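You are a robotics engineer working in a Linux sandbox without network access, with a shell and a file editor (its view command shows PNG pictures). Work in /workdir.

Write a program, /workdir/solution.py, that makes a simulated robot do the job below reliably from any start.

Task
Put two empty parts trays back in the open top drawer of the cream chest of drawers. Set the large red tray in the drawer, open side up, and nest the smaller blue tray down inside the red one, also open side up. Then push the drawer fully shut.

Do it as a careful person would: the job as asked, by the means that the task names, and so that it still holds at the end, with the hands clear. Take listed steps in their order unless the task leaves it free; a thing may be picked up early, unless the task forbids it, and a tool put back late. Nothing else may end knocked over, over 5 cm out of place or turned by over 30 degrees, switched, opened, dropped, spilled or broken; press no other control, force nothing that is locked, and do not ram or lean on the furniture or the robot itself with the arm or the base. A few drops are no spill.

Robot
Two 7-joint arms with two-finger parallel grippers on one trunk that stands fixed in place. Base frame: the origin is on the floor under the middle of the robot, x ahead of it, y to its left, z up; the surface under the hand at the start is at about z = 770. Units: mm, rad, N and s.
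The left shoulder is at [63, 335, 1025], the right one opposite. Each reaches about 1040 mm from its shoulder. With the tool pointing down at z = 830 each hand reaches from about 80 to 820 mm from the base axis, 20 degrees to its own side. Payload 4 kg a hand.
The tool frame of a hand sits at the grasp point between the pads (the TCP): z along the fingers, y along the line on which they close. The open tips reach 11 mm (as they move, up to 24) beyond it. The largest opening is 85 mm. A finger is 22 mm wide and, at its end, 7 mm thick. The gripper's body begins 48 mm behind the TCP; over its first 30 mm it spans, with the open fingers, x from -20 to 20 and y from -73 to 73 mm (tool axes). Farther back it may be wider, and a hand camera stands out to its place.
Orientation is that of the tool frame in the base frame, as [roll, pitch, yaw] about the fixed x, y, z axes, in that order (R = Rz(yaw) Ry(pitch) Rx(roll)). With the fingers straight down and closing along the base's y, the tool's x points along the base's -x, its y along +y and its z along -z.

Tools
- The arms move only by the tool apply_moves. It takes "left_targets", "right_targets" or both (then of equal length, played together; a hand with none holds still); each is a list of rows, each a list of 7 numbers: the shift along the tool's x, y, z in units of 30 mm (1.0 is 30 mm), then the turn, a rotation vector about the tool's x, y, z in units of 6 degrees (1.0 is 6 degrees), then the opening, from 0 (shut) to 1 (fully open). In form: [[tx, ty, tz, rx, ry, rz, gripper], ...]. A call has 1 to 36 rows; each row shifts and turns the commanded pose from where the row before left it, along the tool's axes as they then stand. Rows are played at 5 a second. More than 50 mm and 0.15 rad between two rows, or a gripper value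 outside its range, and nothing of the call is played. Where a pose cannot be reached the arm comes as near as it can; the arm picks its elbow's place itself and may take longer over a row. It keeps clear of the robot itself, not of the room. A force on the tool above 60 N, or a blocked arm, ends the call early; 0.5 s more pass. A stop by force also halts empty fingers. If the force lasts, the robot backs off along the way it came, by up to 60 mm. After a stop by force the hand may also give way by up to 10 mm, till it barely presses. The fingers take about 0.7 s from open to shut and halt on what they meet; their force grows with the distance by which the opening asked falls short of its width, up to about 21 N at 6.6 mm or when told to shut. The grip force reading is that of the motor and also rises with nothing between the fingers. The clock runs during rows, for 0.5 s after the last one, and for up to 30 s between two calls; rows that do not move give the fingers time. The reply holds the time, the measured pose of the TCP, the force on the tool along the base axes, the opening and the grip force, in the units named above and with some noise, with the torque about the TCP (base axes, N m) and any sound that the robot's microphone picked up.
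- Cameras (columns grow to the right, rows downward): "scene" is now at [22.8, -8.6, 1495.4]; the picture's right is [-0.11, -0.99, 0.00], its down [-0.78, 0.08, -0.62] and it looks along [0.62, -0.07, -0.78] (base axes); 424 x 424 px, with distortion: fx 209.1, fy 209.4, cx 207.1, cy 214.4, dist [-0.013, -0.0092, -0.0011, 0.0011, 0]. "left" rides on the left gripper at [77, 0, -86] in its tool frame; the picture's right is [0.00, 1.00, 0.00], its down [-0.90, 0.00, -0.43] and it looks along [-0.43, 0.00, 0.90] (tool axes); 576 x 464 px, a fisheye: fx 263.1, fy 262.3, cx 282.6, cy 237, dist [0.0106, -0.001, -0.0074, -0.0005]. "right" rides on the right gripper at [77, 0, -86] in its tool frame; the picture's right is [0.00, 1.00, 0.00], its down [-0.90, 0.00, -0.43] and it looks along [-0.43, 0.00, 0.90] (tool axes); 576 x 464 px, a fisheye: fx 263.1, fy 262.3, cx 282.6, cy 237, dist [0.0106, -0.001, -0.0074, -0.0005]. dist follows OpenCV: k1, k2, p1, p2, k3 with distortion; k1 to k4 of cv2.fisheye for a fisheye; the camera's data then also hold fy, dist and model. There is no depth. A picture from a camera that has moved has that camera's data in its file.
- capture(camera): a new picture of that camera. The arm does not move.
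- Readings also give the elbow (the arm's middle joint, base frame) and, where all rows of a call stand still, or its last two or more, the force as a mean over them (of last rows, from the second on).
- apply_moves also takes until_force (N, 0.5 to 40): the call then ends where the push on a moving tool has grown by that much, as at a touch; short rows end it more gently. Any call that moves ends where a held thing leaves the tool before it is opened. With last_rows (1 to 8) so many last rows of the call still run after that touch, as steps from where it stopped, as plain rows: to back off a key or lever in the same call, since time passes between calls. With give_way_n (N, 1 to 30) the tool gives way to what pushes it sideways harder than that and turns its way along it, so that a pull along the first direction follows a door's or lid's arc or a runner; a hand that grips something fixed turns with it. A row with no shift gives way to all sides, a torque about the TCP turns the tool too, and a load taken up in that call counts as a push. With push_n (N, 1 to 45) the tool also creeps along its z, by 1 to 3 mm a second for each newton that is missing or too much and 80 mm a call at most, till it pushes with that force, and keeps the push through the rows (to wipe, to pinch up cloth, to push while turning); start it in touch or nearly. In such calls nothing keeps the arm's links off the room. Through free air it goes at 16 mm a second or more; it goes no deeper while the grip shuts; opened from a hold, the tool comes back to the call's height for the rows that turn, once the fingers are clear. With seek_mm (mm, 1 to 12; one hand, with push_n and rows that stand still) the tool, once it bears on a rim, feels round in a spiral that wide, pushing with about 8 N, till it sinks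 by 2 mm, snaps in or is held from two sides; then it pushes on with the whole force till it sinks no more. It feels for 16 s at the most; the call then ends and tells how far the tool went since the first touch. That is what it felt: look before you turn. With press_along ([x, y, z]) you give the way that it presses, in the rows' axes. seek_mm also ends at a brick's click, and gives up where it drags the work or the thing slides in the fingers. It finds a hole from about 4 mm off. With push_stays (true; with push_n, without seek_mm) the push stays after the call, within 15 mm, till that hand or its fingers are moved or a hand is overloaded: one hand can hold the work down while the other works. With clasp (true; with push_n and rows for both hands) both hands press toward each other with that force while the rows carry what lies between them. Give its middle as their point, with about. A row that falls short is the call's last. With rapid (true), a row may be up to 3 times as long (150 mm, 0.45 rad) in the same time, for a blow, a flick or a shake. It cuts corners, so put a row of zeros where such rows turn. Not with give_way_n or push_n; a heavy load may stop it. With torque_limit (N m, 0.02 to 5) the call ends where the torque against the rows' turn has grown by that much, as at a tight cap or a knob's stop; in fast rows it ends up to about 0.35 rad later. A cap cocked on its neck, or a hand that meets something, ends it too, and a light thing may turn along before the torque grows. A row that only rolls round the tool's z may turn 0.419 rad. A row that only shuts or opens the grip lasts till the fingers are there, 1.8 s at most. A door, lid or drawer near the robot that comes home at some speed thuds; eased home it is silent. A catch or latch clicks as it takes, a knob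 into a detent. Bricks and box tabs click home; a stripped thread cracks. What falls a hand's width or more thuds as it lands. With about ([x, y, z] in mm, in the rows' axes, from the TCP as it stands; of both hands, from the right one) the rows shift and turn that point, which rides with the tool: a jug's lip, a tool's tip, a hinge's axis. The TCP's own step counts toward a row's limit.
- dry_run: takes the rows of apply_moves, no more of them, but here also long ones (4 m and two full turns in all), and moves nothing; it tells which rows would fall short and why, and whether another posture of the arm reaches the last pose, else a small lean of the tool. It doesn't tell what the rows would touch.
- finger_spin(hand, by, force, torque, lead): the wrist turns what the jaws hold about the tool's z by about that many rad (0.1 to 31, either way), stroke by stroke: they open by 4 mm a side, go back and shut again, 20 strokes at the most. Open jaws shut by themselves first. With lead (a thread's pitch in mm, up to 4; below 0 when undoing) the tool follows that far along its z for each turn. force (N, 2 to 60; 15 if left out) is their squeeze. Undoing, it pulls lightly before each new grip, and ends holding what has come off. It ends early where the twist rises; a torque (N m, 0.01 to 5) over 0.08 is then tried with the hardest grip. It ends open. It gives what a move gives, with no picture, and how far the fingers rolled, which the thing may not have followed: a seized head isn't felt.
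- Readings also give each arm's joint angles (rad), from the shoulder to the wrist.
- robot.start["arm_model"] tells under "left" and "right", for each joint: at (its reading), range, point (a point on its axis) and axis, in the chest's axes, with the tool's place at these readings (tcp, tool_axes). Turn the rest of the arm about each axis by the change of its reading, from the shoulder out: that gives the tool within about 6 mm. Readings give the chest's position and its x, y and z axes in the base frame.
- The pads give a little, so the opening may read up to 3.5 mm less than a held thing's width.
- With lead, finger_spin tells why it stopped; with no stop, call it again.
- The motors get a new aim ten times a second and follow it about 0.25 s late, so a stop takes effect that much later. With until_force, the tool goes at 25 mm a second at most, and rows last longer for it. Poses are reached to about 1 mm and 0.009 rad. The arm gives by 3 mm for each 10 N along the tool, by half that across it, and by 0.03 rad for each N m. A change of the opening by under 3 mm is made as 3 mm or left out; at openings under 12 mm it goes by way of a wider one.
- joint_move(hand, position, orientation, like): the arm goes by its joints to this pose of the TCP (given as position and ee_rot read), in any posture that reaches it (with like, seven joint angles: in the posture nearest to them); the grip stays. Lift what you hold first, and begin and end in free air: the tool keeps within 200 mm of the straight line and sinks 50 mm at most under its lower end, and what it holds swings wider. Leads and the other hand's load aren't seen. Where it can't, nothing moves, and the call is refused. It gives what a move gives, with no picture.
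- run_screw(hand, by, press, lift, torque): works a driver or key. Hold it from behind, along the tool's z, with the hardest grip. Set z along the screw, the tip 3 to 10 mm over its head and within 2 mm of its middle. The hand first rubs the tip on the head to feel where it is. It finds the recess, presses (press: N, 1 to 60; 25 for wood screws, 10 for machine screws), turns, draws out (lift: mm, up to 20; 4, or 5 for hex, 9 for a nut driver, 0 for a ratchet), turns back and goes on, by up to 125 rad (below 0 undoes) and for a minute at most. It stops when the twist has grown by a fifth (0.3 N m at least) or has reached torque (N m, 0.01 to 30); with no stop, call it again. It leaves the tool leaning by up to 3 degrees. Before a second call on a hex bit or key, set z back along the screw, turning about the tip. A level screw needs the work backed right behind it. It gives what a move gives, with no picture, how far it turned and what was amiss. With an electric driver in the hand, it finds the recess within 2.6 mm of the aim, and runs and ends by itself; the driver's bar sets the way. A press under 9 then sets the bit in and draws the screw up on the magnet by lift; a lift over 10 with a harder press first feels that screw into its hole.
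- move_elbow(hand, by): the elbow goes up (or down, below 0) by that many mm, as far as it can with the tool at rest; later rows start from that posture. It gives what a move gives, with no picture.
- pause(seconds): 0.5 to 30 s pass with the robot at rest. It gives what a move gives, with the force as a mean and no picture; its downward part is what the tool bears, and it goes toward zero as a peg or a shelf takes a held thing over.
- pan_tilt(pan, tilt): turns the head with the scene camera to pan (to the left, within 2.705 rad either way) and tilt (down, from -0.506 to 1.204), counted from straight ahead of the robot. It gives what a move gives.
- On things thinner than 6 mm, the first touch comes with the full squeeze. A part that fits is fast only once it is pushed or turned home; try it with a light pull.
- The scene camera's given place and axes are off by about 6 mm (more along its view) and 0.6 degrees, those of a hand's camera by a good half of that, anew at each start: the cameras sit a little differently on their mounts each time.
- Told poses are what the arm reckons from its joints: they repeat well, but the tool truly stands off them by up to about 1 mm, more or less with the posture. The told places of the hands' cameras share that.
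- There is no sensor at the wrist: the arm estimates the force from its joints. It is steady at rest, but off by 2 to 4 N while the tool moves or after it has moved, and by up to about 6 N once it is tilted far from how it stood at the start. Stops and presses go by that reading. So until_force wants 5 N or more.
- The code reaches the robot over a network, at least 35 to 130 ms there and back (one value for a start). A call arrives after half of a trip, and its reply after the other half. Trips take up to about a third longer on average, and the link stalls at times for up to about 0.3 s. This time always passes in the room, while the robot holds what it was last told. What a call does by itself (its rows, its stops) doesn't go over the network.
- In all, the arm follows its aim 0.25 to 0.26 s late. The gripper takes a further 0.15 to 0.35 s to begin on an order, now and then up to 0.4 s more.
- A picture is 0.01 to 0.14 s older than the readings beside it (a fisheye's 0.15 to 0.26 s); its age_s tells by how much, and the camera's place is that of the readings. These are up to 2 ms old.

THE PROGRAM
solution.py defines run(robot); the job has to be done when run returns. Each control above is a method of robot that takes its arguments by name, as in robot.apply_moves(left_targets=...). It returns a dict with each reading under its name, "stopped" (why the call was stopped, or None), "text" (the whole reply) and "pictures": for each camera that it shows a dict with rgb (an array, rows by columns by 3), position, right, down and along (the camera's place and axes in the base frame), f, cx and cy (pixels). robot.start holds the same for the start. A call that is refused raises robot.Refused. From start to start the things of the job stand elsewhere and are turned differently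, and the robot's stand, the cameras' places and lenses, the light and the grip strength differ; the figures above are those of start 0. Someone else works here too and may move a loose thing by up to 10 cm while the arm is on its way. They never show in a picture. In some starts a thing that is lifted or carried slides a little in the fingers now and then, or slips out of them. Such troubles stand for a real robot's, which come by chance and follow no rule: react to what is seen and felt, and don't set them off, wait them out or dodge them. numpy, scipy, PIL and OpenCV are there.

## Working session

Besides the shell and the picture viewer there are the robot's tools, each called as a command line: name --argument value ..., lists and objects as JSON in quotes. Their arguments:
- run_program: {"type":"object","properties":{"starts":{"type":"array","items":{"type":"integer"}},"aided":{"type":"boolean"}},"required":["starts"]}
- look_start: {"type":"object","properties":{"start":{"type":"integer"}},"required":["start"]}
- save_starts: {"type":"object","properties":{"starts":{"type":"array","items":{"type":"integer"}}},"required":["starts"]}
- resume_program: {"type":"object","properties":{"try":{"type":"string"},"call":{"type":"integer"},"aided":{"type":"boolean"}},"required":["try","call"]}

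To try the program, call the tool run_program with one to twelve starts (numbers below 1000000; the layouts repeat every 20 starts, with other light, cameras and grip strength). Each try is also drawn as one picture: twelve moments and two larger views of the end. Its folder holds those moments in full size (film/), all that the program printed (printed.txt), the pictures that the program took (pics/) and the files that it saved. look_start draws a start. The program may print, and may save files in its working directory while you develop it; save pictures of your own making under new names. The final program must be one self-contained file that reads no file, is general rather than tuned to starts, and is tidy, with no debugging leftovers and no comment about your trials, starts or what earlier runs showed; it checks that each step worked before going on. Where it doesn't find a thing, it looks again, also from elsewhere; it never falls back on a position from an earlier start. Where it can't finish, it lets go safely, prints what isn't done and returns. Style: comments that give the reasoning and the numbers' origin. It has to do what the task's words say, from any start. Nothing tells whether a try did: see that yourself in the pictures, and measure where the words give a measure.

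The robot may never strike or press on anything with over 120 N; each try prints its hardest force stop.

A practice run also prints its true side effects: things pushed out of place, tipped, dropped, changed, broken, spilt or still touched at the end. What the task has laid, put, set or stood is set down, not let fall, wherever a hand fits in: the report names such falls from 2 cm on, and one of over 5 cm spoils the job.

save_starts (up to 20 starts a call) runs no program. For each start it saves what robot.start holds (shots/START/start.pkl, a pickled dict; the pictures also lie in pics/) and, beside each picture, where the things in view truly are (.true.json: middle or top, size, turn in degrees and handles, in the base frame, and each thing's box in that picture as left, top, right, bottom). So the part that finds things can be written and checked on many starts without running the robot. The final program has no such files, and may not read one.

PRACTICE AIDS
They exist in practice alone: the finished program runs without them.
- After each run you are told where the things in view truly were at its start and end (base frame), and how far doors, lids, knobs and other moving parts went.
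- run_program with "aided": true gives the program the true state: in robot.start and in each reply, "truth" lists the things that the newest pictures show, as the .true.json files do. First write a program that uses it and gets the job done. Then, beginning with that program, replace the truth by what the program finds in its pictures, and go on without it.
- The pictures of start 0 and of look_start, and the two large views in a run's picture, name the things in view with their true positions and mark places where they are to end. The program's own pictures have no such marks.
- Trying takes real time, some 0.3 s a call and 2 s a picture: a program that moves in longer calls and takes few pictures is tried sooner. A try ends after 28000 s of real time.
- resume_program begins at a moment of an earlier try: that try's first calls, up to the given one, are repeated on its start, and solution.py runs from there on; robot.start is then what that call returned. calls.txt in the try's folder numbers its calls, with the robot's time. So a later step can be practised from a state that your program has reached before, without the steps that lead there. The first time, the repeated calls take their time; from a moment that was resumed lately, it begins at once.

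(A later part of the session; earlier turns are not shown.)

View /workdir/m0.png

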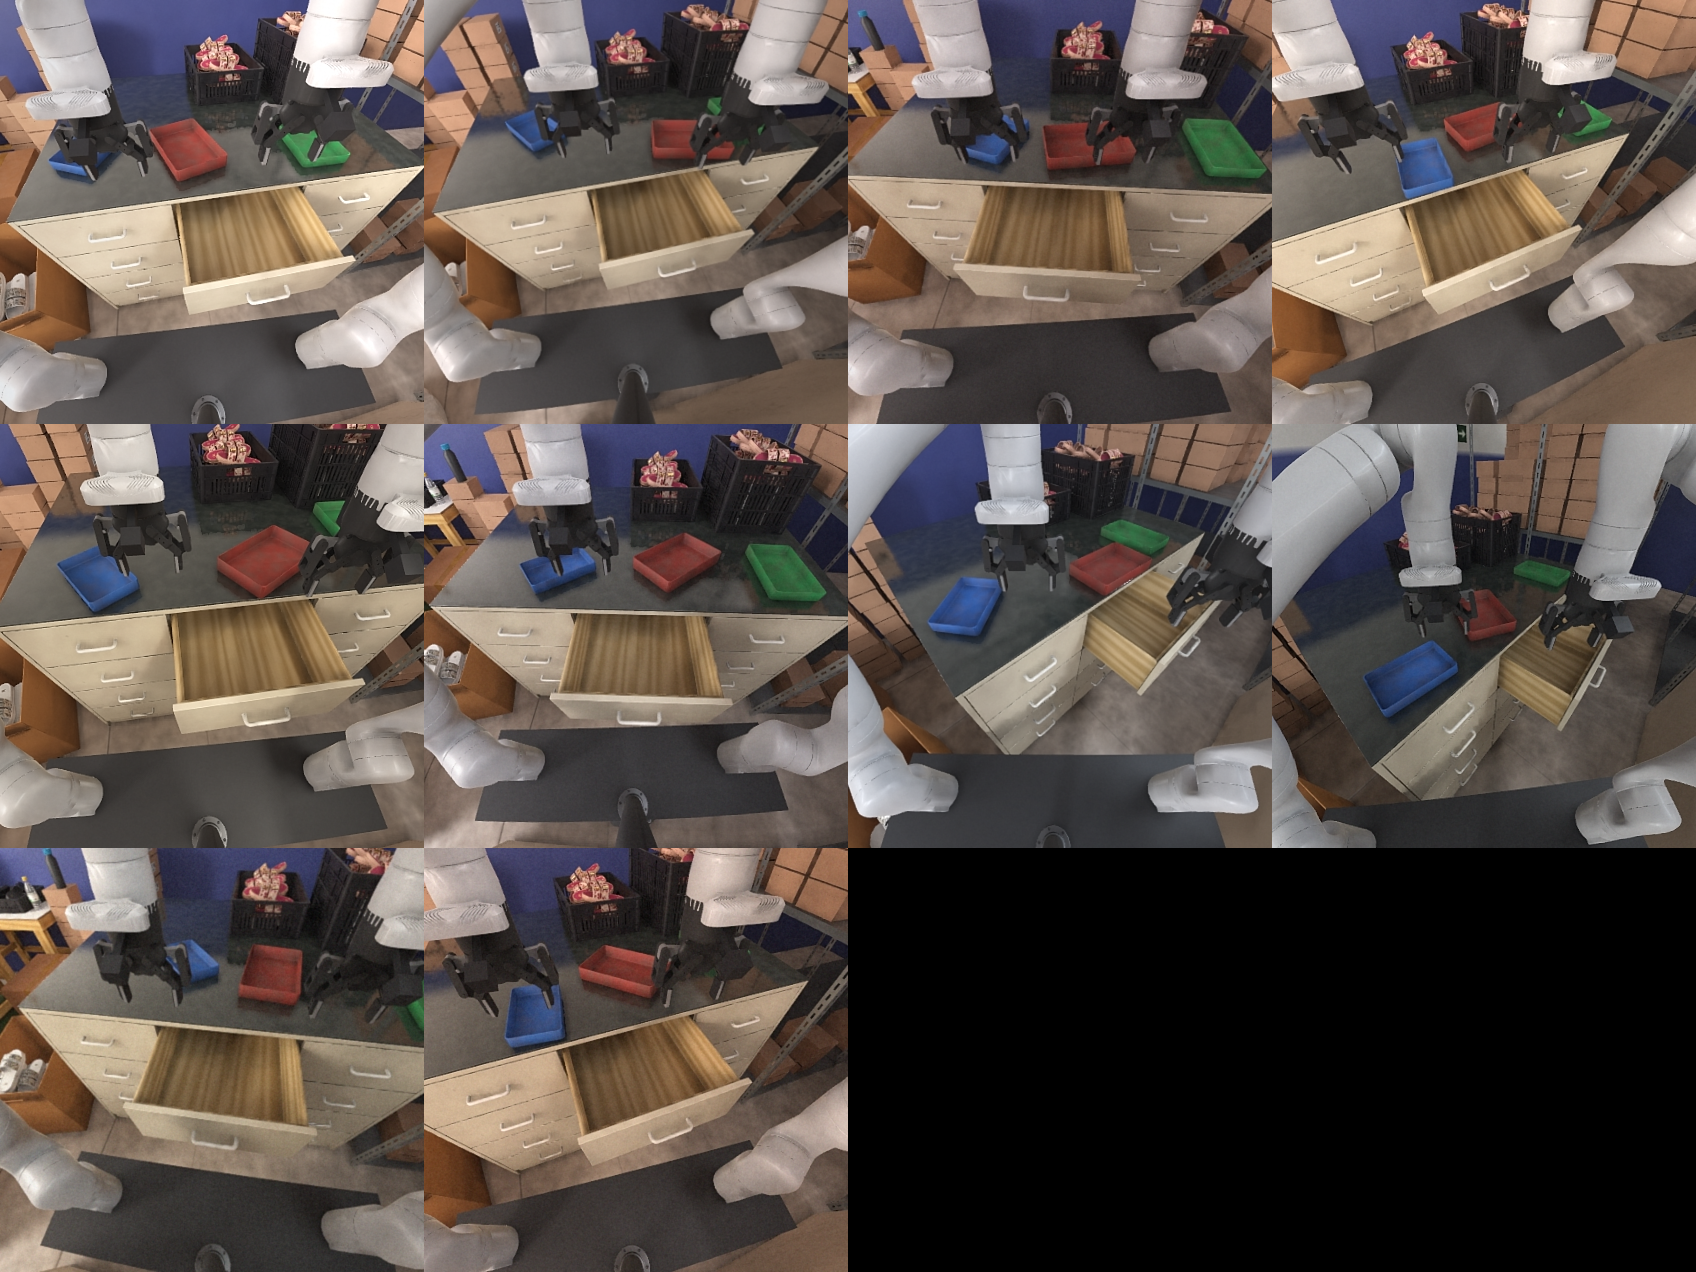

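View /workdir/m1.png

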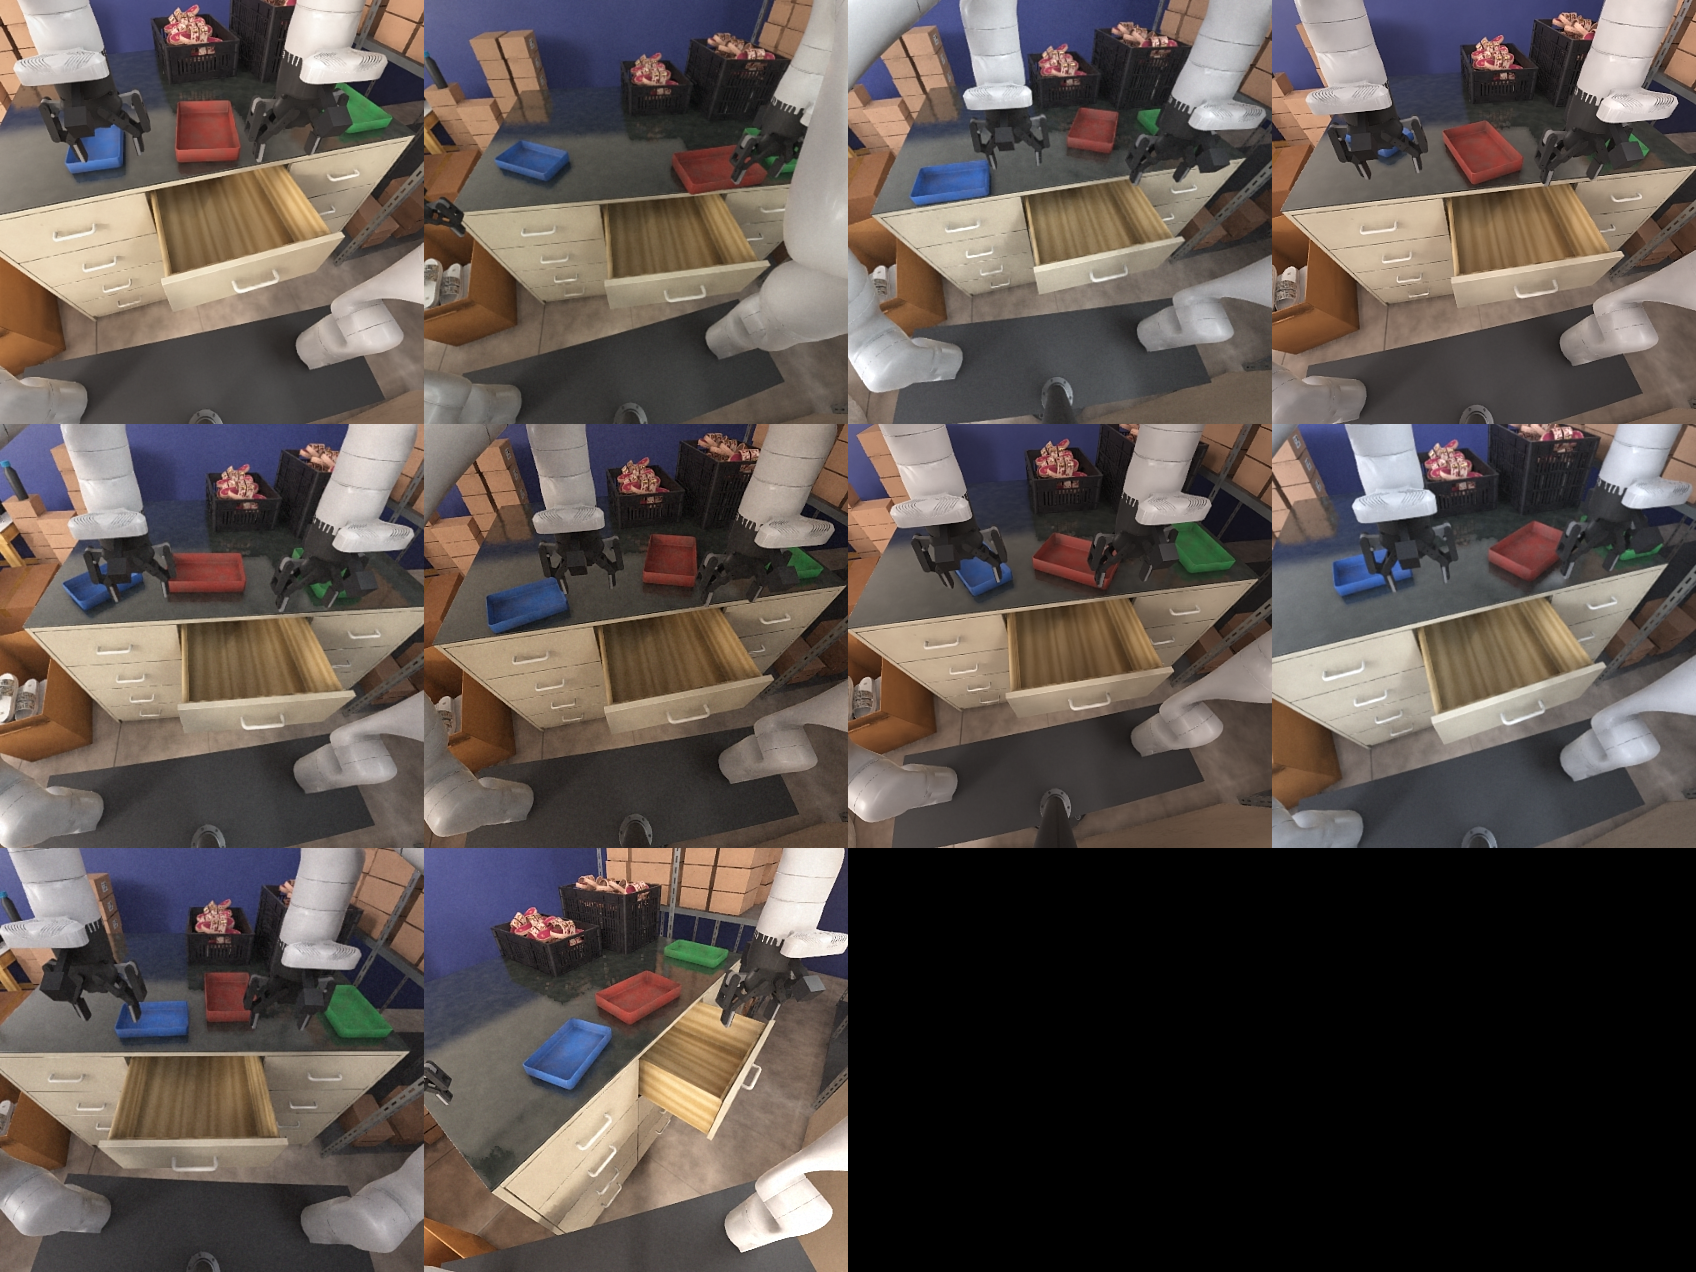

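```bash
mkdir -p /workdir/dev; cd /workdir; cat > dev/exlib.py <<'EOF'
import numpy as np, pickle
from scipy.spatial.transform import Rotation as Rot
class R_:
    def __init__(s, robot):
        s.r=robot; s.last=robot.start; s.log=[]
    def pose(s,h):
        return np.array(s.last[h+'_position'],float), Rot.from_euler('xyz',s.last[h+'_ee_rot']).as_matrix()
    def go(s,h,p,R=None,g=1.0,step=40,turn=0.13,**kw):
        p0,R0=s.pose(h)
        if R is None: R=R0
        p=np.array(p,float)
        rv=Rot.from_matrix(R0.T@R).as_rotvec()
        n=int(max(1,np.ceil(np.linalg.norm(p-p0)/step),np.ceil(np.linalg.norm(rv)/turn)))
        rows=[];Rc=R0
        for i in range(n):
            rows.append([*(Rc.T@(p-p0)/n/30),*(np.degrees(rv/n)/6),g]); Rc=Rc@Rot.from_rotvec(rv/n).as_matrix()
        rows=[[float(x) for x in r] for r in rows]
        for i in range(0,n,36):
            s.last=s.r.apply_moves(**{h+'_targets':rows[i:i+36]},**kw)
            if s.last['stopped']: print('STOP',s.last['stopped']); break
        p1,R1=s.pose(h)
        print(h,'go',p.round(1),'err',(p1-p).round(1),np.degrees(Rot.from_matrix(R1@R.T).as_rotvec()).round(2),'F',s.last[h+'_wrist_force'],s.last[h+'_wrist_torque'],'open',s.last[h+'_opening'],s.last[h+'_finger_force'],'q',s.last[h+'_joint angles'],'t',s.last['time_s'],list(s.last.get('pictures',{})))
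    def grip(s,h,g,n=5):
        s.last=s.r.apply_moves(**{h+'_targets':[[0,0,0,0,0,0,g]]*n})
        print(h,'grip',g,s.last[h+'_position'],'F',s.last[h+'_wrist_force'],s.last[h+'_wrist_torque'],'open',s.last[h+'_opening'],s.last[h+'_finger_force'])
    def cap(s,c):
        r=s.r.capture(camera=c); s.log.append(r)
        pickle.dump(s.log,open('log.pkl','wb'))
        for t in r.get('truth',[]):
            if 'tray' in t['name']: print('   ',c,t)
        return r
def down(az):
    a=np.radians(az); x=np.array([np.cos(a),np.sin(a),0]); z=np.array([0,0,-1.]); return np.c_[x,np.cross(z,x),z]
EOF
cat dev/exlib.py > solution.py; cat >> solution.py <<'EOF'
def run(robot):
    r=R_(robot)
    print(robot.start['truth'])
    T={t['name']:t for t in robot.start['truth']}
    red=T['reject tray']; c=np.array(red['centre']); a=np.radians(red['yaw']); u=np.array([np.cos(a),np.sin(a),0])
    if u[0]>0:u=-u
    z0=red['foot_top_z'][0]
    r.go('left',[300,500,1200],down(240))
    print(r.last['text'])
    print(robot.dry_run(right_targets=[[-30,0,0,0,0,0,1]]))
    g=c+u*148; az=np.degrees(np.arctan2(u[1],u[0]))-90
    r.go('right',[g[0],g[1],z0+200],down(180)); x=r.cap('right'); print(x['text'], x.keys()); r.cap('scene')
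    r.go('right',[g[0],g[1],z0+120],down(az),g=.5); r.cap('right'); r.cap('scene')
    r.go('right',[g[0],g[1],z0+35],down(az),g=.5,step=15); r.cap('right')
    r.grip('right',0); r.cap('right'); r.cap('scene')
    r.go('right',[g[0],g[1],z0+100],down(az),g=0,step=8); r.cap('right'); r.cap('scene')
    r.grip('right',0)
    print(robot.pause(seconds=10)['text']); r.cap('right'); r.cap('scene')
    # side view by the other hand
    z=np.array([0.1,-1,-0.05]);z/=np.linalg.norm(z); x=np.array([0,0,1.]);x-=z*(x@z);x/=np.linalg.norm(x)
    RR=np.c_[x,np.cross(z,x),z]
    try:
        r.last=robot.joint_move(hand='left',position=[g[0],g[1]+230,z0+190],orientation=list(Rot.from_matrix(RR).as_euler('xyz')))
        print(r.last['text'])
    except robot.Refused as e: print(e)
    r.cap('left'); r.cap('scene')
    r.go('right',[g[0],g[1],z0+30],down(az),g=0,step=8,until_force=6); r.cap('right'); r.cap('left')
    r.grip('right',.2); r.cap('left'); r.cap('right')
    r.go('right',[g[0],g[1],z0+150],down(az),g=.2,step=15); r.cap('left')
EOF
```

```text
(no output)
```

run_program --starts '[10]' --aided true

```text
start 10: the program ran to its end; ended at 46 s after 31 calls; force stops 0; side effects: none; picture: runs/002_start10/film.png
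truly, at the start (base frame, mm): reject tray middle [741.0, -156.0, 1031.0], turned 172.0 degrees; insole chest second column first drawer inside top [508.0, -176.0, 778.0], turned -175.0 degrees; strap tray middle [744.0, 212.0, 1026.0], turned -179.0 degrees; insole chest second column first drawer middle [480.0, -178.0, 836.0], slid to 300.0 (shut 0.0, open 420.0)
truly, at the end (base frame, mm): reject tray middle [741.0, -155.0, 1031.0], turned 172.0 degrees; insole chest second column first drawer inside top [508.0, -176.0, 778.0], turned -175.0 degrees; strap tray middle [744.0, 212.0, 1026.0], turned -179.0 degrees; insole chest second column first drawer middle [480.0, -178.0, 836.0], slid to 300.0 (shut 0.0, open 420.0)
truly, parts that move: insole chest second column first drawer slides from 0 (shut) to 420 (open) mm: 300 at the start, 300 to 300 on the way, 300 at the end
]}
    scene {'name': 'reject tray', 'centre': [741.0, -158.0, 1093.0], 'size': [300.0, 200.0, 50.0], 'yaw': 172.0, 'tilt': 0, 'foot_top_z': [1067.0, 1119.0]}
    scene {'name': 'strap tray', 'centre': [744.0, 212.0, 1026.0], 'size': [250.0, 160.0, 40.0], 'yaw': -179.0, 'tilt': 0, 'foot_top_z': [1006.0, 1046.0]}
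STOP stopped in row 9 (right hand): the force on the tool changed by as much as was asked; the commanded pose now lies on the row's line, as far along as the tool got
right go [ 594.4 -135.4 1036. ] err [-0.4  1.   5.9] [-0.04 -0.32  0.28] F [0.2, -0.7, 0.3] [0.15, 0.13, -0.1] open 4.0 38.5 q [0.475, 0.648, 0.274, 0.963, -0.162, 1.545, 1.187] t 41.0 []
    right {'name': 'reject tray', 'centre': [741.0, -155.0, 1031.0], 'size': [300.0, 200.0, 50.0], 'yaw': 172.0, 'tilt': 0, 'foot_top_z': [1006.0, 1056.0]}
    right {'name': 'strap tray', 'centre': [744.0, 212.0, 1026.0], 'size': [250.0, 160.0, 40.0], 'yaw': -179.0, 'tilt': 0, 'foot_top_z': [1006.0, 1046.0]}
    left {'name': 'reject tray', 'centre': [741.0, -155.0, 1031.0], 'size': [300.0, 200.0, 50.0], 'yaw': 172.0, 'tilt': 0, 'foot_top_z': [1006.0, 1056.0]}
    left {'name': 'strap tray', 'centre': [744.0, 212.0, 1026.0], 'size': [250.0, 160.0, 40.0], 'yaw': -179.0, 'tilt': 0, 'foot_top_z': [1006.0, 1046.0]}
right grip 0.2 [594.1, -134.6, 1042.0] F [1.2, -0.7, -0.2] [0.05, 0.15, -0.09] open 16.8 0.0
    left {'name': 'reject tray', 'centre': [741.0, -155.0, 1031.0], 'size': [300.0, 200.0, 50.0], 'yaw': 172.0, 'tilt': 0, 'foot_top_z': [1006.0, 1056.0]}
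    left {'name': 'strap tray', 'centre': [744.0, 212.0, 1026.0], 'size': [250.0, 160.0, 40.0], 'yaw': -179.0, 'tilt': 0, 'foot_top_z': [1006.0, 1046.0]}
    right {'name': 'reject tray', 'centre': [741.0, -155.0, 1031.0], 'size': [300.0, 200.0, 50.0], 'yaw': 172.0, 'tilt': 0, 'foot_top_z': [1006.0, 1056.0]}
    right {'name': 'strap tray', 'centre': [744.0, 212.0, 1026.0], 'size': [250.0, 160.0, 40.0], 'yaw': -179.0, 'tilt': 0, 'foot_top_z': [1006.0, 1046.0]}
right go [ 594.4 -135.4 1156. ] err [ 0.3 -1.5 -0.5] [ 0.13  0.07 -0.12] F [1.5, 1.0, -0.4] [-0.2, 0.12, -0.18] open 16.8 0.1 q [0.401, 0.731, 0.257, 0.426, -0.188, 1.995, 1.141] t 45.8 []
    left {'name': 'reject tray', 'centre': [741.0, -155.0, 1031.0], 'size': [300.0, 200.0, 50.0], 'yaw': 172.0, 'tilt': 0, 'foot_top_z': [1006.0, 1056.0]}
    left {'name': 'strap tray', 'centre': [744.0, 212.0, 1026.0], 'size': [250.0, 160.0, 40.0], 'yaw': -179.0, 'tilt': 0, 'foot_top_z': [1006.0, 1046.0]}
```

```bash
cd /workdir/runs/002_start10; ls . pics; grep -v "strap tray" printed.txt | cut -c1-420 | head -110; cat calls.txt | cut -c1-100 | head -8
```

```text
.:
calls.txt
film
film.png
log.pkl
pics
printed.txt
solution.py

pics:
000_left.json
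000_left.png
000_right.json
000_right.png
000_scene.json
000_scene.png
005_right.json
005_right.png
006_scene.json
006_scene.png
008_right.json
008_right.png
009_scene.json
009_scene.png
011_right.json
011_right.png
013_right.json
013_right.png
014_scene.json
014_scene.png
016_right.json
016_right.png
017_scene.json
017_scene.png
021_right.json
021_right.png
022_scene.json
022_scene.png
025_left.json
025_left.png
026_scene.json
026_scene.png
028_right.json
028_right.png
029_left.json
029_left.png
032_left.json
032_left.png
033_right.json
033_right.png
035_left.json
035_left.png
left go [ 300.  500. 1200.] err [ 0.4 -0.3  0.6] [-0.05  0.14  0.02] F [1.6, -1.1, -0.5] [0.08, 0.28, 0.11] open 85.2 0.0 q [-0.009, -0.054, 0.569, 1.408, 0.031, 1.78, 2.677] t 3.6 []
time_s: 3.6
left_position: [300.4, 499.7, 1200.6]
left_ee_rot: [3.14, -0.002, -2.094]
left_wrist_force: [1.6, -1.1, -0.5]
left_wrist_torque: [0.08, 0.28, 0.11]
left_opening: 85.2
left_finger_force: 0.0
left_joint angles: [-0.009, -0.054, 0.569, 1.408, 0.031, 1.78, 2.677]
left_elbow: [39.9, 335.9, 1445.3]
right_position: [311.6, -211.2, 1246.2]
right_ee_rot: [3.14, 0.0, -3.14]
right_wrist_force: [0.4, 0.0, 0.1]
right_wrist_torque: [-0.02, 0.1, -0.06]
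right_opening: 85.2
right_finger_force: 0.0
right_joint angles: [1.62, -0.131, 0.998, 1.274, 0.115, 1.936, 2.559]
right_elbow: [71.0, -378.9, 1443.1]
left joints allow a turn about the tool's z of: [0.349, -5.76]
chest position: [0.1, -0.1, 1024.8]
chest axes: [[1.0, 0.0, 0.0], [0.0, 1.0, 0.0], [0.0, 0.0, 1.0]]
head pan, tilt: [-0.188, 0.897]
right go [ 594.4 -135.4 1206. ] err [-54.9 -14.6   6.7] [ 0.21 -0.11 -0.03] F [1.0, -0.3, -1.2] [-0.19, 0.2, -0.2] open 85.2 0.0 q [0.363, 0.588, 0.024, 0.496, -0.017, 2.056, 2.793] t 7.5 []
    right {'name': 'reject tray', 'centre': [741.0, -156.0, 1031.0], 'size': [300.0, 200.0, 50.0], 'yaw': 172.0, 'tilt': 0, 'foot_top_z': [1006.0, 1056.0]}
taken dict_keys(['stopped', 'text', 'taken', 'truth', 'pictures'])
    scene {'name': 'reject tray', 'centre': [741.0, -156.0, 1031.0], 'size': [300.0, 200.0, 50.0], 'yaw': 172.0, 'tilt': 0, 'foot_top_z': [1006.0, 1056.0]}
right go [ 594.4 -135.4 1126. ] err [ 0.7 -0.6 -0.3] [-0.12 -0.02  0.1 ] F [1.3, -1.3, -0.2] [0.17, -0.04, 0.06] open 42.4 0.0 q [0.433, 0.688, 0.271, 0.616, -0.176, 1.854, 1.164] t 11.2 []
    right {'name': 'reject tray', 'centre': [741.0, -156.0, 1031.0], 'size': [300.0, 200.0, 50.0], 'yaw': 172.0, 'tilt': 0, 'foot_top_z': [1006.0, 1056.0]}
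    scene {'name': 'reject tray', 'centre': [741.0, -156.0, 1031.0], 'size': [300.0, 200.0, 50.0], 'yaw': 172.0, 'tilt': 0, 'foot_top_z': [1006.0, 1056.0]}
right go [ 594.4 -135.4 1041. ] err [-0.   0.8  0.8] [-0.1   0.11 -0.18] F [1.8, -0.4, 0.0] [-0.18, 0.29, -0.09] open 42.4 0.0 q [0.483, 0.656, 0.3, 0.951, -0.182, 1.559, 1.189] t 13.3 []
    right {'name': 'reject tray', 'centre': [741.0, -156.0, 1031.0], 'size': [300.0, 200.0, 50.0], 'yaw': 172.0, 'tilt': 0, 'foot_top_z': [1006.0, 1056.0]}
right grip 0 [594.6, -134.8, 1041.8] F [1.9, -0.3, 0.0] [-0.24, 0.24, -0.03] open 4.0 38.1
    right {'name': 'reject tray', 'centre': [741.0, -156.0, 1031.0], 'size': [300.0, 200.0, 50.0], 'yaw': 172.0, 'tilt': 0, 'foot_top_z': [1006.0, 1056.0]}
    scene {'name': 'reject tray', 'centre': [741.0, -156.0, 1031.0], 'size': [300.0, 200.0, 50.0], 'yaw': 172.0, 'tilt': 0, 'foot_top_z': [1006.0, 1056.0]}
right go [ 594.4 -135.4 1106. ] err [-0.4 -0.7 -0.5] [-0.11  0.04 -0.18] F [1.4, -0.4, -1.2] [0.06, 0.36, -0.21] open 4.0 37.6 q [0.454, 0.665, 0.293, 0.726, -0.182, 1.768, 1.171] t 18.4 []
    right {'name': 'reject tray', 'centre': [741.0, -158.0, 1093.0], 'size': [300.0, 200.0, 50.0], 'yaw': 172.0, 'tilt': 0, 'foot_top_z': [1067.0, 1119.0]}
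    scene {'name': 'reject tray', 'centre': [741.0, -158.0, 1093.0], 'size': [300.0, 200.0, 50.0], 'yaw': 172.0, 'tilt': 0, 'foot_top_z': [1067.0, 1119.0]}
right grip 0 [594.0, -136.0, 1105.4] F [1.3, -0.4, -0.9] [0.07, 0.34, -0.21] open 4.0 38.8
time_s: 30.9
left_position: [300.4, 499.8, 1200.6]
left_ee_rot: [3.14, -0.002, -2.094]
left_wrist_force: [1.6, -0.8, -0.1]
left_mean force: [1.56, -0.86, -0.13]
left_wrist_torque: [0.03, 0.22, 0.0]
left_opening: 85.2
left_finger_force: 0.1
left_joint angles: [-0.009, -0.054, 0.569, 1.408, 0.031, 1.78, 2.677]
left_elbow: [39.9, 335.9, 1445.3]
right_position: [594.0, -136.0, 1105.4]
right_ee_rot: [3.142, 0.002, 1.428]
right_wrist_force: [1.2, -0.3, -0.9]
right_mean force: [1.23, -0.35, -0.94]
right_wrist_torque: [0.05, 0.33, -0.23]
right_opening: 4.0
right_finger_force: 38.6
right_joint angles: [0.454, 0.665, 0.293, 0.726, -0.182, 1.768, 1.171]
right_elbow: [296.9, -220.8, 1354.9]
chest position: [0.1, -0.1, 1024.8]
chest axes: [[1.0, 0.0, 0.0], [0.0, 1.0, 0.0], [0.0, 0.0, 1.0]]
head pan, tilt: [-0.188, 0.897]
    right {'name': 'reject tray', 'centre': [741.0, -158.0, 1093.0], 'size': [300.0, 200.0, 50.0], 'yaw': 172.0, 'tilt': 0, 'foot_top_z': [1067.0, 1119.0]}
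    scene {'name': 'reject tray', 'centre': [741.0, -158.0, 1093.0], 'size': [300.0, 200.0, 50.0], 'yaw': 172.0, 'tilt': 0, 'foot_top_z': [1067.0, 1119.0]}
time_s: 37.1
left_position: [594.4, 95.0, 1195.9]
left_ee_rot: [3.086, -1.52, -1.417]
left_wrist_force: [0.9, 0.8, 0.0]
left_wrist_torque: [0.07, -0.36, -0.06]
left_opening: 85.2
left_finger_force: 0.0
left_joint angles: [-0.131, 0.602, 0.023, 1.504, -1.513, 1.597, 2.105]
left_elbow: [296.0, 367.0, 1370.8]
right_position: [594.0, -136.1, 1105.4]
right_ee_rot: [3.142, 0.002, 1.428]
right_wrist_force: [2.8, -0.1, -1.3]
right_wrist_torque: [0.02, 0.51, -0.14]
right_opening: 4.0
right_finger_force: 37.9
right_joint angles: [0.454, 0.665, 0.293, 0.726, -0.182, 1.768, 1.171]
right_elbow: [296.9, -220.8, 1354.9]
chest position: [0.1, -0.1, 1024.8]
chest axes: [[1.0, 0.0, 0.0], [0.0, 1.0, 0.0], [0.0, 0.0, 1.0]]
head pan, tilt: [-0.188, 0.897]
    left {'name': 'reject tray', 'centre': [741.0, -158.0, 1093.0], 'size': [300.0, 200.0, 50.0], 'yaw': 172.0, 'tilt': 0, 'foot_top_z': [1067.0, 1119.0]}
    scene {'name': 'reject tray', 'centre': [741.0, -158.0, 1093.0], 'size': [300.0, 200.0, 50.0], 'yaw': 172.0, 'tilt': 0, 'foot_top_z': [1067.0, 1119.0]}
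STOP stopped in row 9 (right hand): the force on the tool changed by as much as was asked; the commanded pose now lies on the row's line, as far along as the tool got
right go [ 594.4 -135.4 1036. ] err [-0.4  1.   5.9] [-0.04 -0.32  0.28] F [0.2, -0.7, 0.3] [0.15, 0.13, -0.1] open 4.0 38.5 q [0.475, 0.648, 0.274, 0.963, -0.162, 1.545, 1.187] t 41.0 []
    right {'name': 'reject tray', 'centre': [741.0, -155.0, 1031.0], 'size': [300.0, 200.0, 50.0], 'yaw': 172.0, 'tilt': 0, 'foot_top_z': [1006.0, 1056.0]}
    left {'name': 'reject tray', 'centre': [741.0, -155.0, 1031.0], 'size': [300.0, 200.0, 50.0], 'yaw': 172.0, 'tilt': 0, 'foot_top_z': [1006.0, 1056.0]}
right grip 0.2 [594.1, -134.6, 1042.0] F [1.2, -0.7, -0.2] [0.05, 0.15, -0.09] open 16.8 0.0
    left {'name': 'reject tray', 'centre': [741.0, -155.0, 1031.0], 'size': [300.0, 200.0, 50.0], 'yaw': 172.0, 'tilt': 0, 'foot_top_z': [1006.0, 1056.0]}
    right {'name': 'reject tray', 'centre': [741.0, -155.0, 1031.0], 'size': [300.0, 200.0, 50.0], 'yaw': 172.0, 'tilt': 0, 'foot_top_z': [1006.0, 1056.0]}
right go [ 594.4 -135.4 1156. ] err [ 0.3 -1.5 -0.5] [ 0.13  0.07 -0.12] F [1.5, 1.0, -0.4] [-0.2, 0.12, -0.18] open 16.8 0.1 q [0.401, 0.731, 0.257, 0.426, -0.188, 1.995, 1.141] t 45.8 []
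    left {'name': 'reject tray', 'centre': [741.0, -155.0, 1031.0], 'size': [300.0, 200.0, 50.0], 'yaw': 172.0, 'tilt': 0, 'foot_top_z': [1006.0, 1056.0]}
1 3.6 s apply_moves
2 3.7 s dry_run
3 7.5 s apply_moves
4 7.7 s capture
5 7.8 s capture
6 11.2 s apply_moves
7 11.3 s capture
8 11.5 s capture
```

View /workdir/runs/002_start10/film.png

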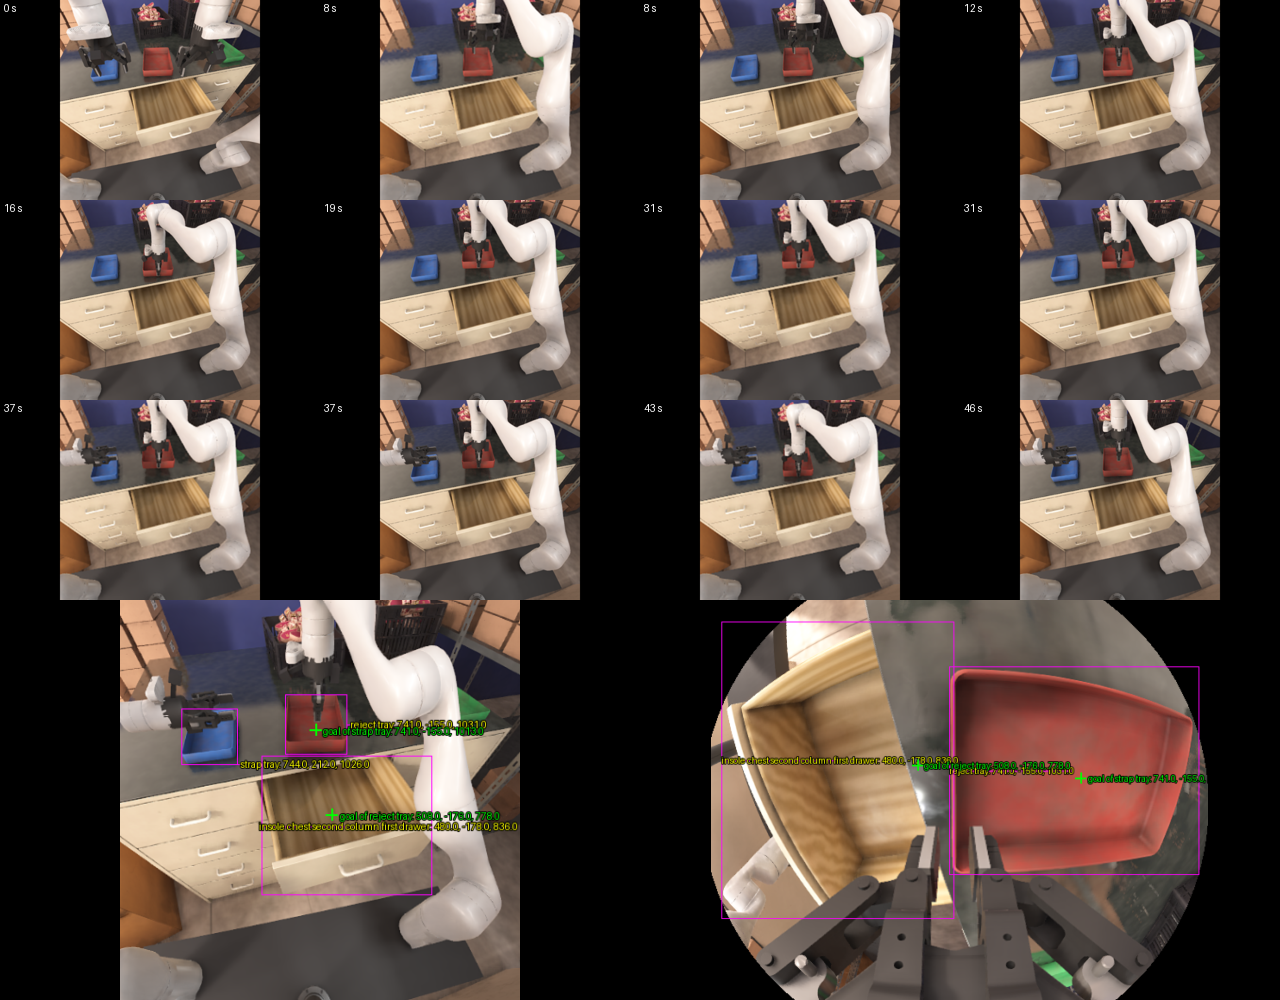

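```bash
cd /workdir; cat > dev/mont.py <<'EOF'
import sys,numpy as np
from PIL import Image, ImageDraw
# usage: mont.py out cols scale files...
out,cols,sc=sys.argv[1],int(sys.argv[2]),float(sys.argv[3])
ims=[Image.open(f).convert('RGB') for f in sys.argv[4:]]
ims=[i.resize((int(i.width*sc),int(i.height*sc)),Image.LANCZOS) for i in ims]
w=max(i.width for i in ims);h=max(i.height for i in ims)
M=Image.new('RGB',(w*cols,h*((len(ims)+cols-1)//cols)))
for k,i in enumerate(ims):
    M.paste(i,(w*(k%cols),h*(k//cols))); ImageDraw.Draw(M).text((w*(k%cols)+2,h*(k//cols)+2),sys.argv[4+k][-34:],fill=(255,255,0))
M.save(out)
EOF
cd runs/002_start10/pics; python3 /workdir/dev/mont.py /workdir/m0.png 3 1 005_right.png 008_right.png 011_right.png 016_right.png 025_left.png 032_left.png; cd ..; grep -n "row" printed.txt | cut -c1-900 | head -3
```

```text
24:{'stopped': None, 'text': 'right hand would fall short: row 1 (row 1: joint 6 at its end (1 is at the shoulder); short by 713.0 mm and 0.017 rad; no clear posture reaches the last pose from here)', 'right hand would fall short': 'row 1 (row 1: joint 6 at its end (1 is at the shoulder); short by 713.0 mm and 0.017 rad; no clear posture reaches the last pose from here)', 'truth': [{'name': 'reject tray', 'centre': [741.0, -156.0, 1031.0], 'size': [300.0, 200.0, 50.0], 'yaw': 172.0, 'tilt': 0, 'foot_top_z': [1006.0, 1056.0]}, {'name': 'insole chest second column first drawer inside', 'top': [508.0, -176.0, 778.0], 'size': [440.0, 428.0], 'yaw': -175.0}, {'name': 'strap tray', 'centre': [744.0, 212.0, 1026.0], 'size': [250.0, 160.0, 40.0], 'yaw': -179.0, 'tilt': 0, 'foot_top_z': [1006.0, 1046.0]}, {'name': 'insole chest second column first drawer', 'centre': [480.0, -178.0, 836.0], 'handl
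100:STOP stopped in row 9 (right hand): the force on the tool changed by as much as was asked; the commanded pose now lies on the row's line, as far along as the tool got
```

View /workdir/m0.png

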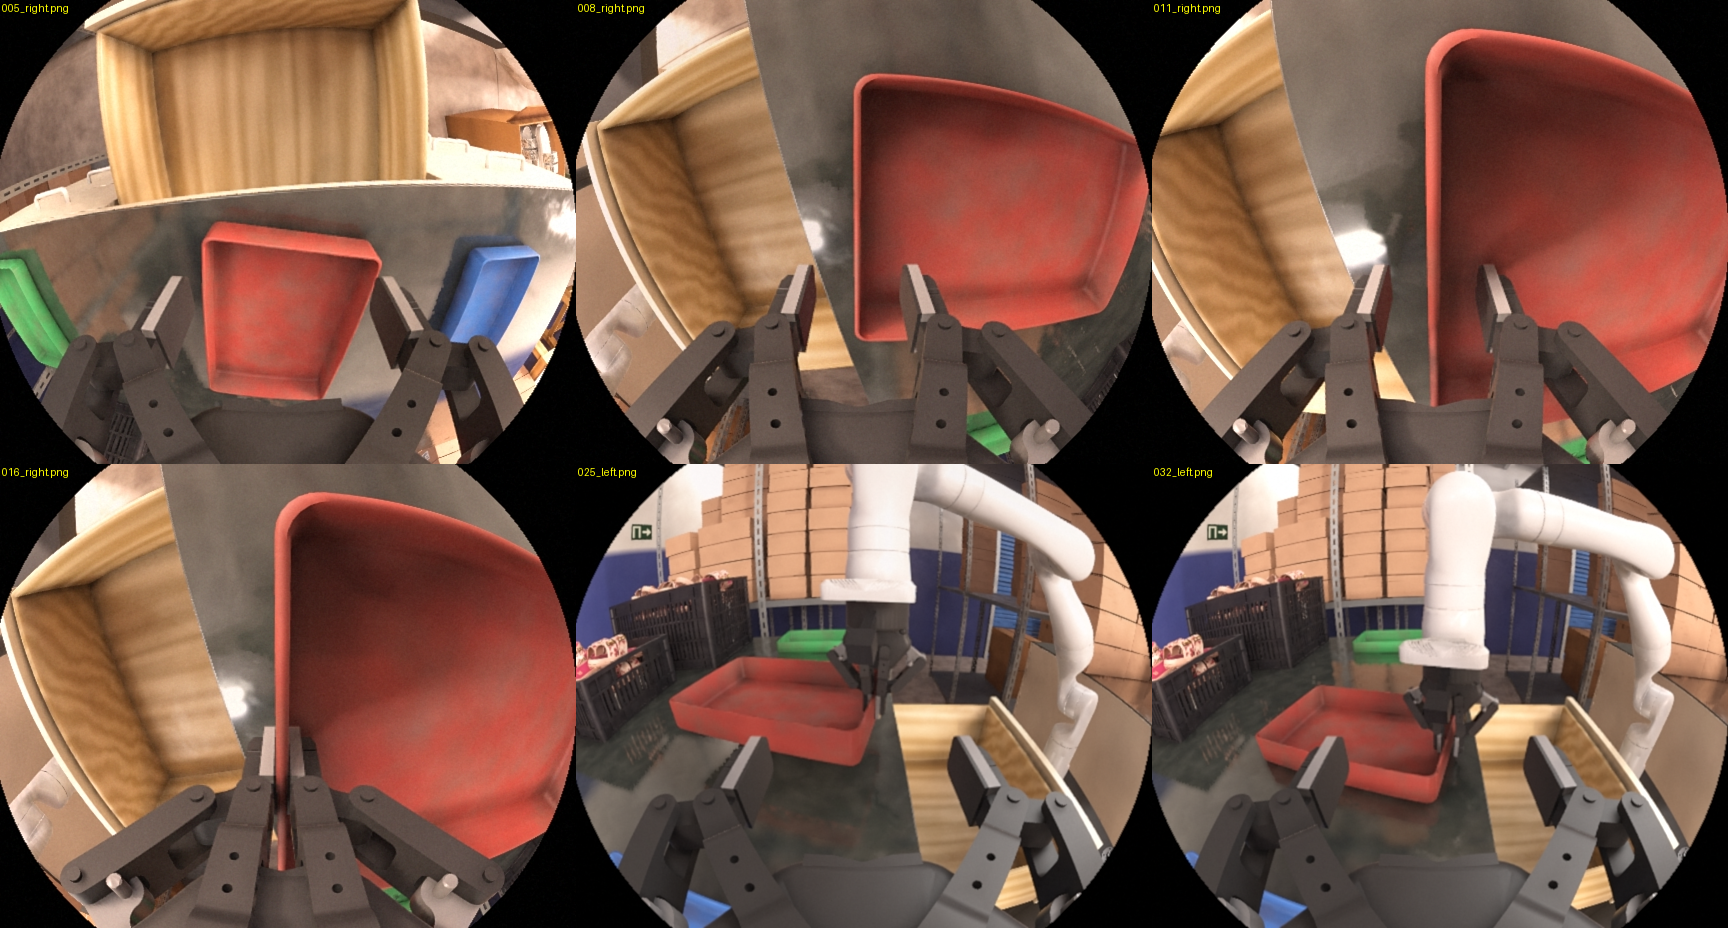

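```bash
cd /workdir; cat > dev/cam.py <<'EOF'
import numpy as np, pickle, json, cv2
def project(p,P):
    d=np.asarray(P,float)-p['position']; x=d@p['right'];y=d@p['down'];z=d@p['along']; k=p['dist']
    if p['model']=='fisheye':
        r=np.hypot(x,y)+1e-9; t=np.arctan2(r,z); t2=t*t
        s=t*(1+t2*(k[0]+t2*(k[1]+t2*(k[2]+t2*k[3]))))/r; a,b=x*s,y*s
    else:
        z=np.maximum(z,1e-3); x=x/z;y=y/z;r2=x*x+y*y; s=1+r2*(k[0]+r2*(k[1]+r2*k[4]))
        a=x*s+2*k[2]*x*y+k[3]*(r2+2*x*x); b=y*s+k[2]*(r2+2*y*y)+2*k[3]*x*y
    return np.stack([p['f']*a+p['cx'],p['fy']*b+p['cy']],-1)
def load(i):
    s=pickle.load(open(f'/workdir/shots/{i}/start.pkl','rb')); T={}
    for c in ['scene','left','right']:
        for o in json.load(open(f'/workdir/shots/{i}/pics/000_{c}.true.json'))['things']: T[o['name']]=o
    return s,T
def frame(T):
    c=np.array(T['insole chest second column first drawer inside']['top']); h=np.array(T['insole chest second column first drawer']['handles'][0])
    u=h-c;u[2]=0;u/=np.linalg.norm(u); return c,np.c_[u,np.cross([0,0,1],u),[0,0,1]]
EOF
cat > dev/rect.py <<'EOF'
import sys; sys.path.insert(0,'/workdir/dev')
from cam import *
def rect(p,c,R,ax,val,r0,r1,sc=1.0,grid=50):
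    a=np.arange(r0[0],r0[1],1/sc); b=np.arange(r1[1],r1[0],-1/sc); A,B=np.meshgrid(a,b); V=np.full_like(A,val)
    L={'z':np.stack([B,A,V],-1),'u':np.stack([V,A,B],-1),'v':np.stack([A,V,B],-1)}[ax]
    uv=project(p,L@R.T+c).astype(np.float32); im=cv2.remap(p['rgb'],uv[...,0],uv[...,1],cv2.INTER_CUBIC)[...,::-1].copy()
    for x in range(-1000,1000,grid):
        for y in range(-1000,1000,grid):
            cv2.circle(im,(int((x-r0[0])*sc),int((r1[1]-y)*sc)),1,(255,0,0),-1)
        if x%100==0:
            cv2.putText(im,str(x),(int((x-r0[0])*sc),10),0,.35,(0,0,255)); cv2.putText(im,str(x),(0,int((r1[1]-x)*sc)),0,.35,(0,0,255))
    return im
if __name__=='__main__':
    s,T=load(5); c,R=frame(T); a=rect(s['pictures']['scene'],c,R,'u',-50,(-800,800),(-100,300))
    s,T=load(0); c,R=frame(T); b=rect(s['pictures']['left'],c,R,'u',-50,(-800,800),(-100,300))
    s,T=load(19); c,R=frame(T); d=rect(s['pictures']['right'],c,R,'v',-226,(-100,300),(-50,250),2)
    s,T=load(0); c,R=frame(T); e=rect(s['pictures']['left'],c,R,'v',-226,(-100,300),(-50,250),2)
    cv2.imwrite('/workdir/m0.png',np.vstack([a,b,np.hstack([d,e])]))
EOF
python3 dev/rect.py
```

```text
(no output)
```

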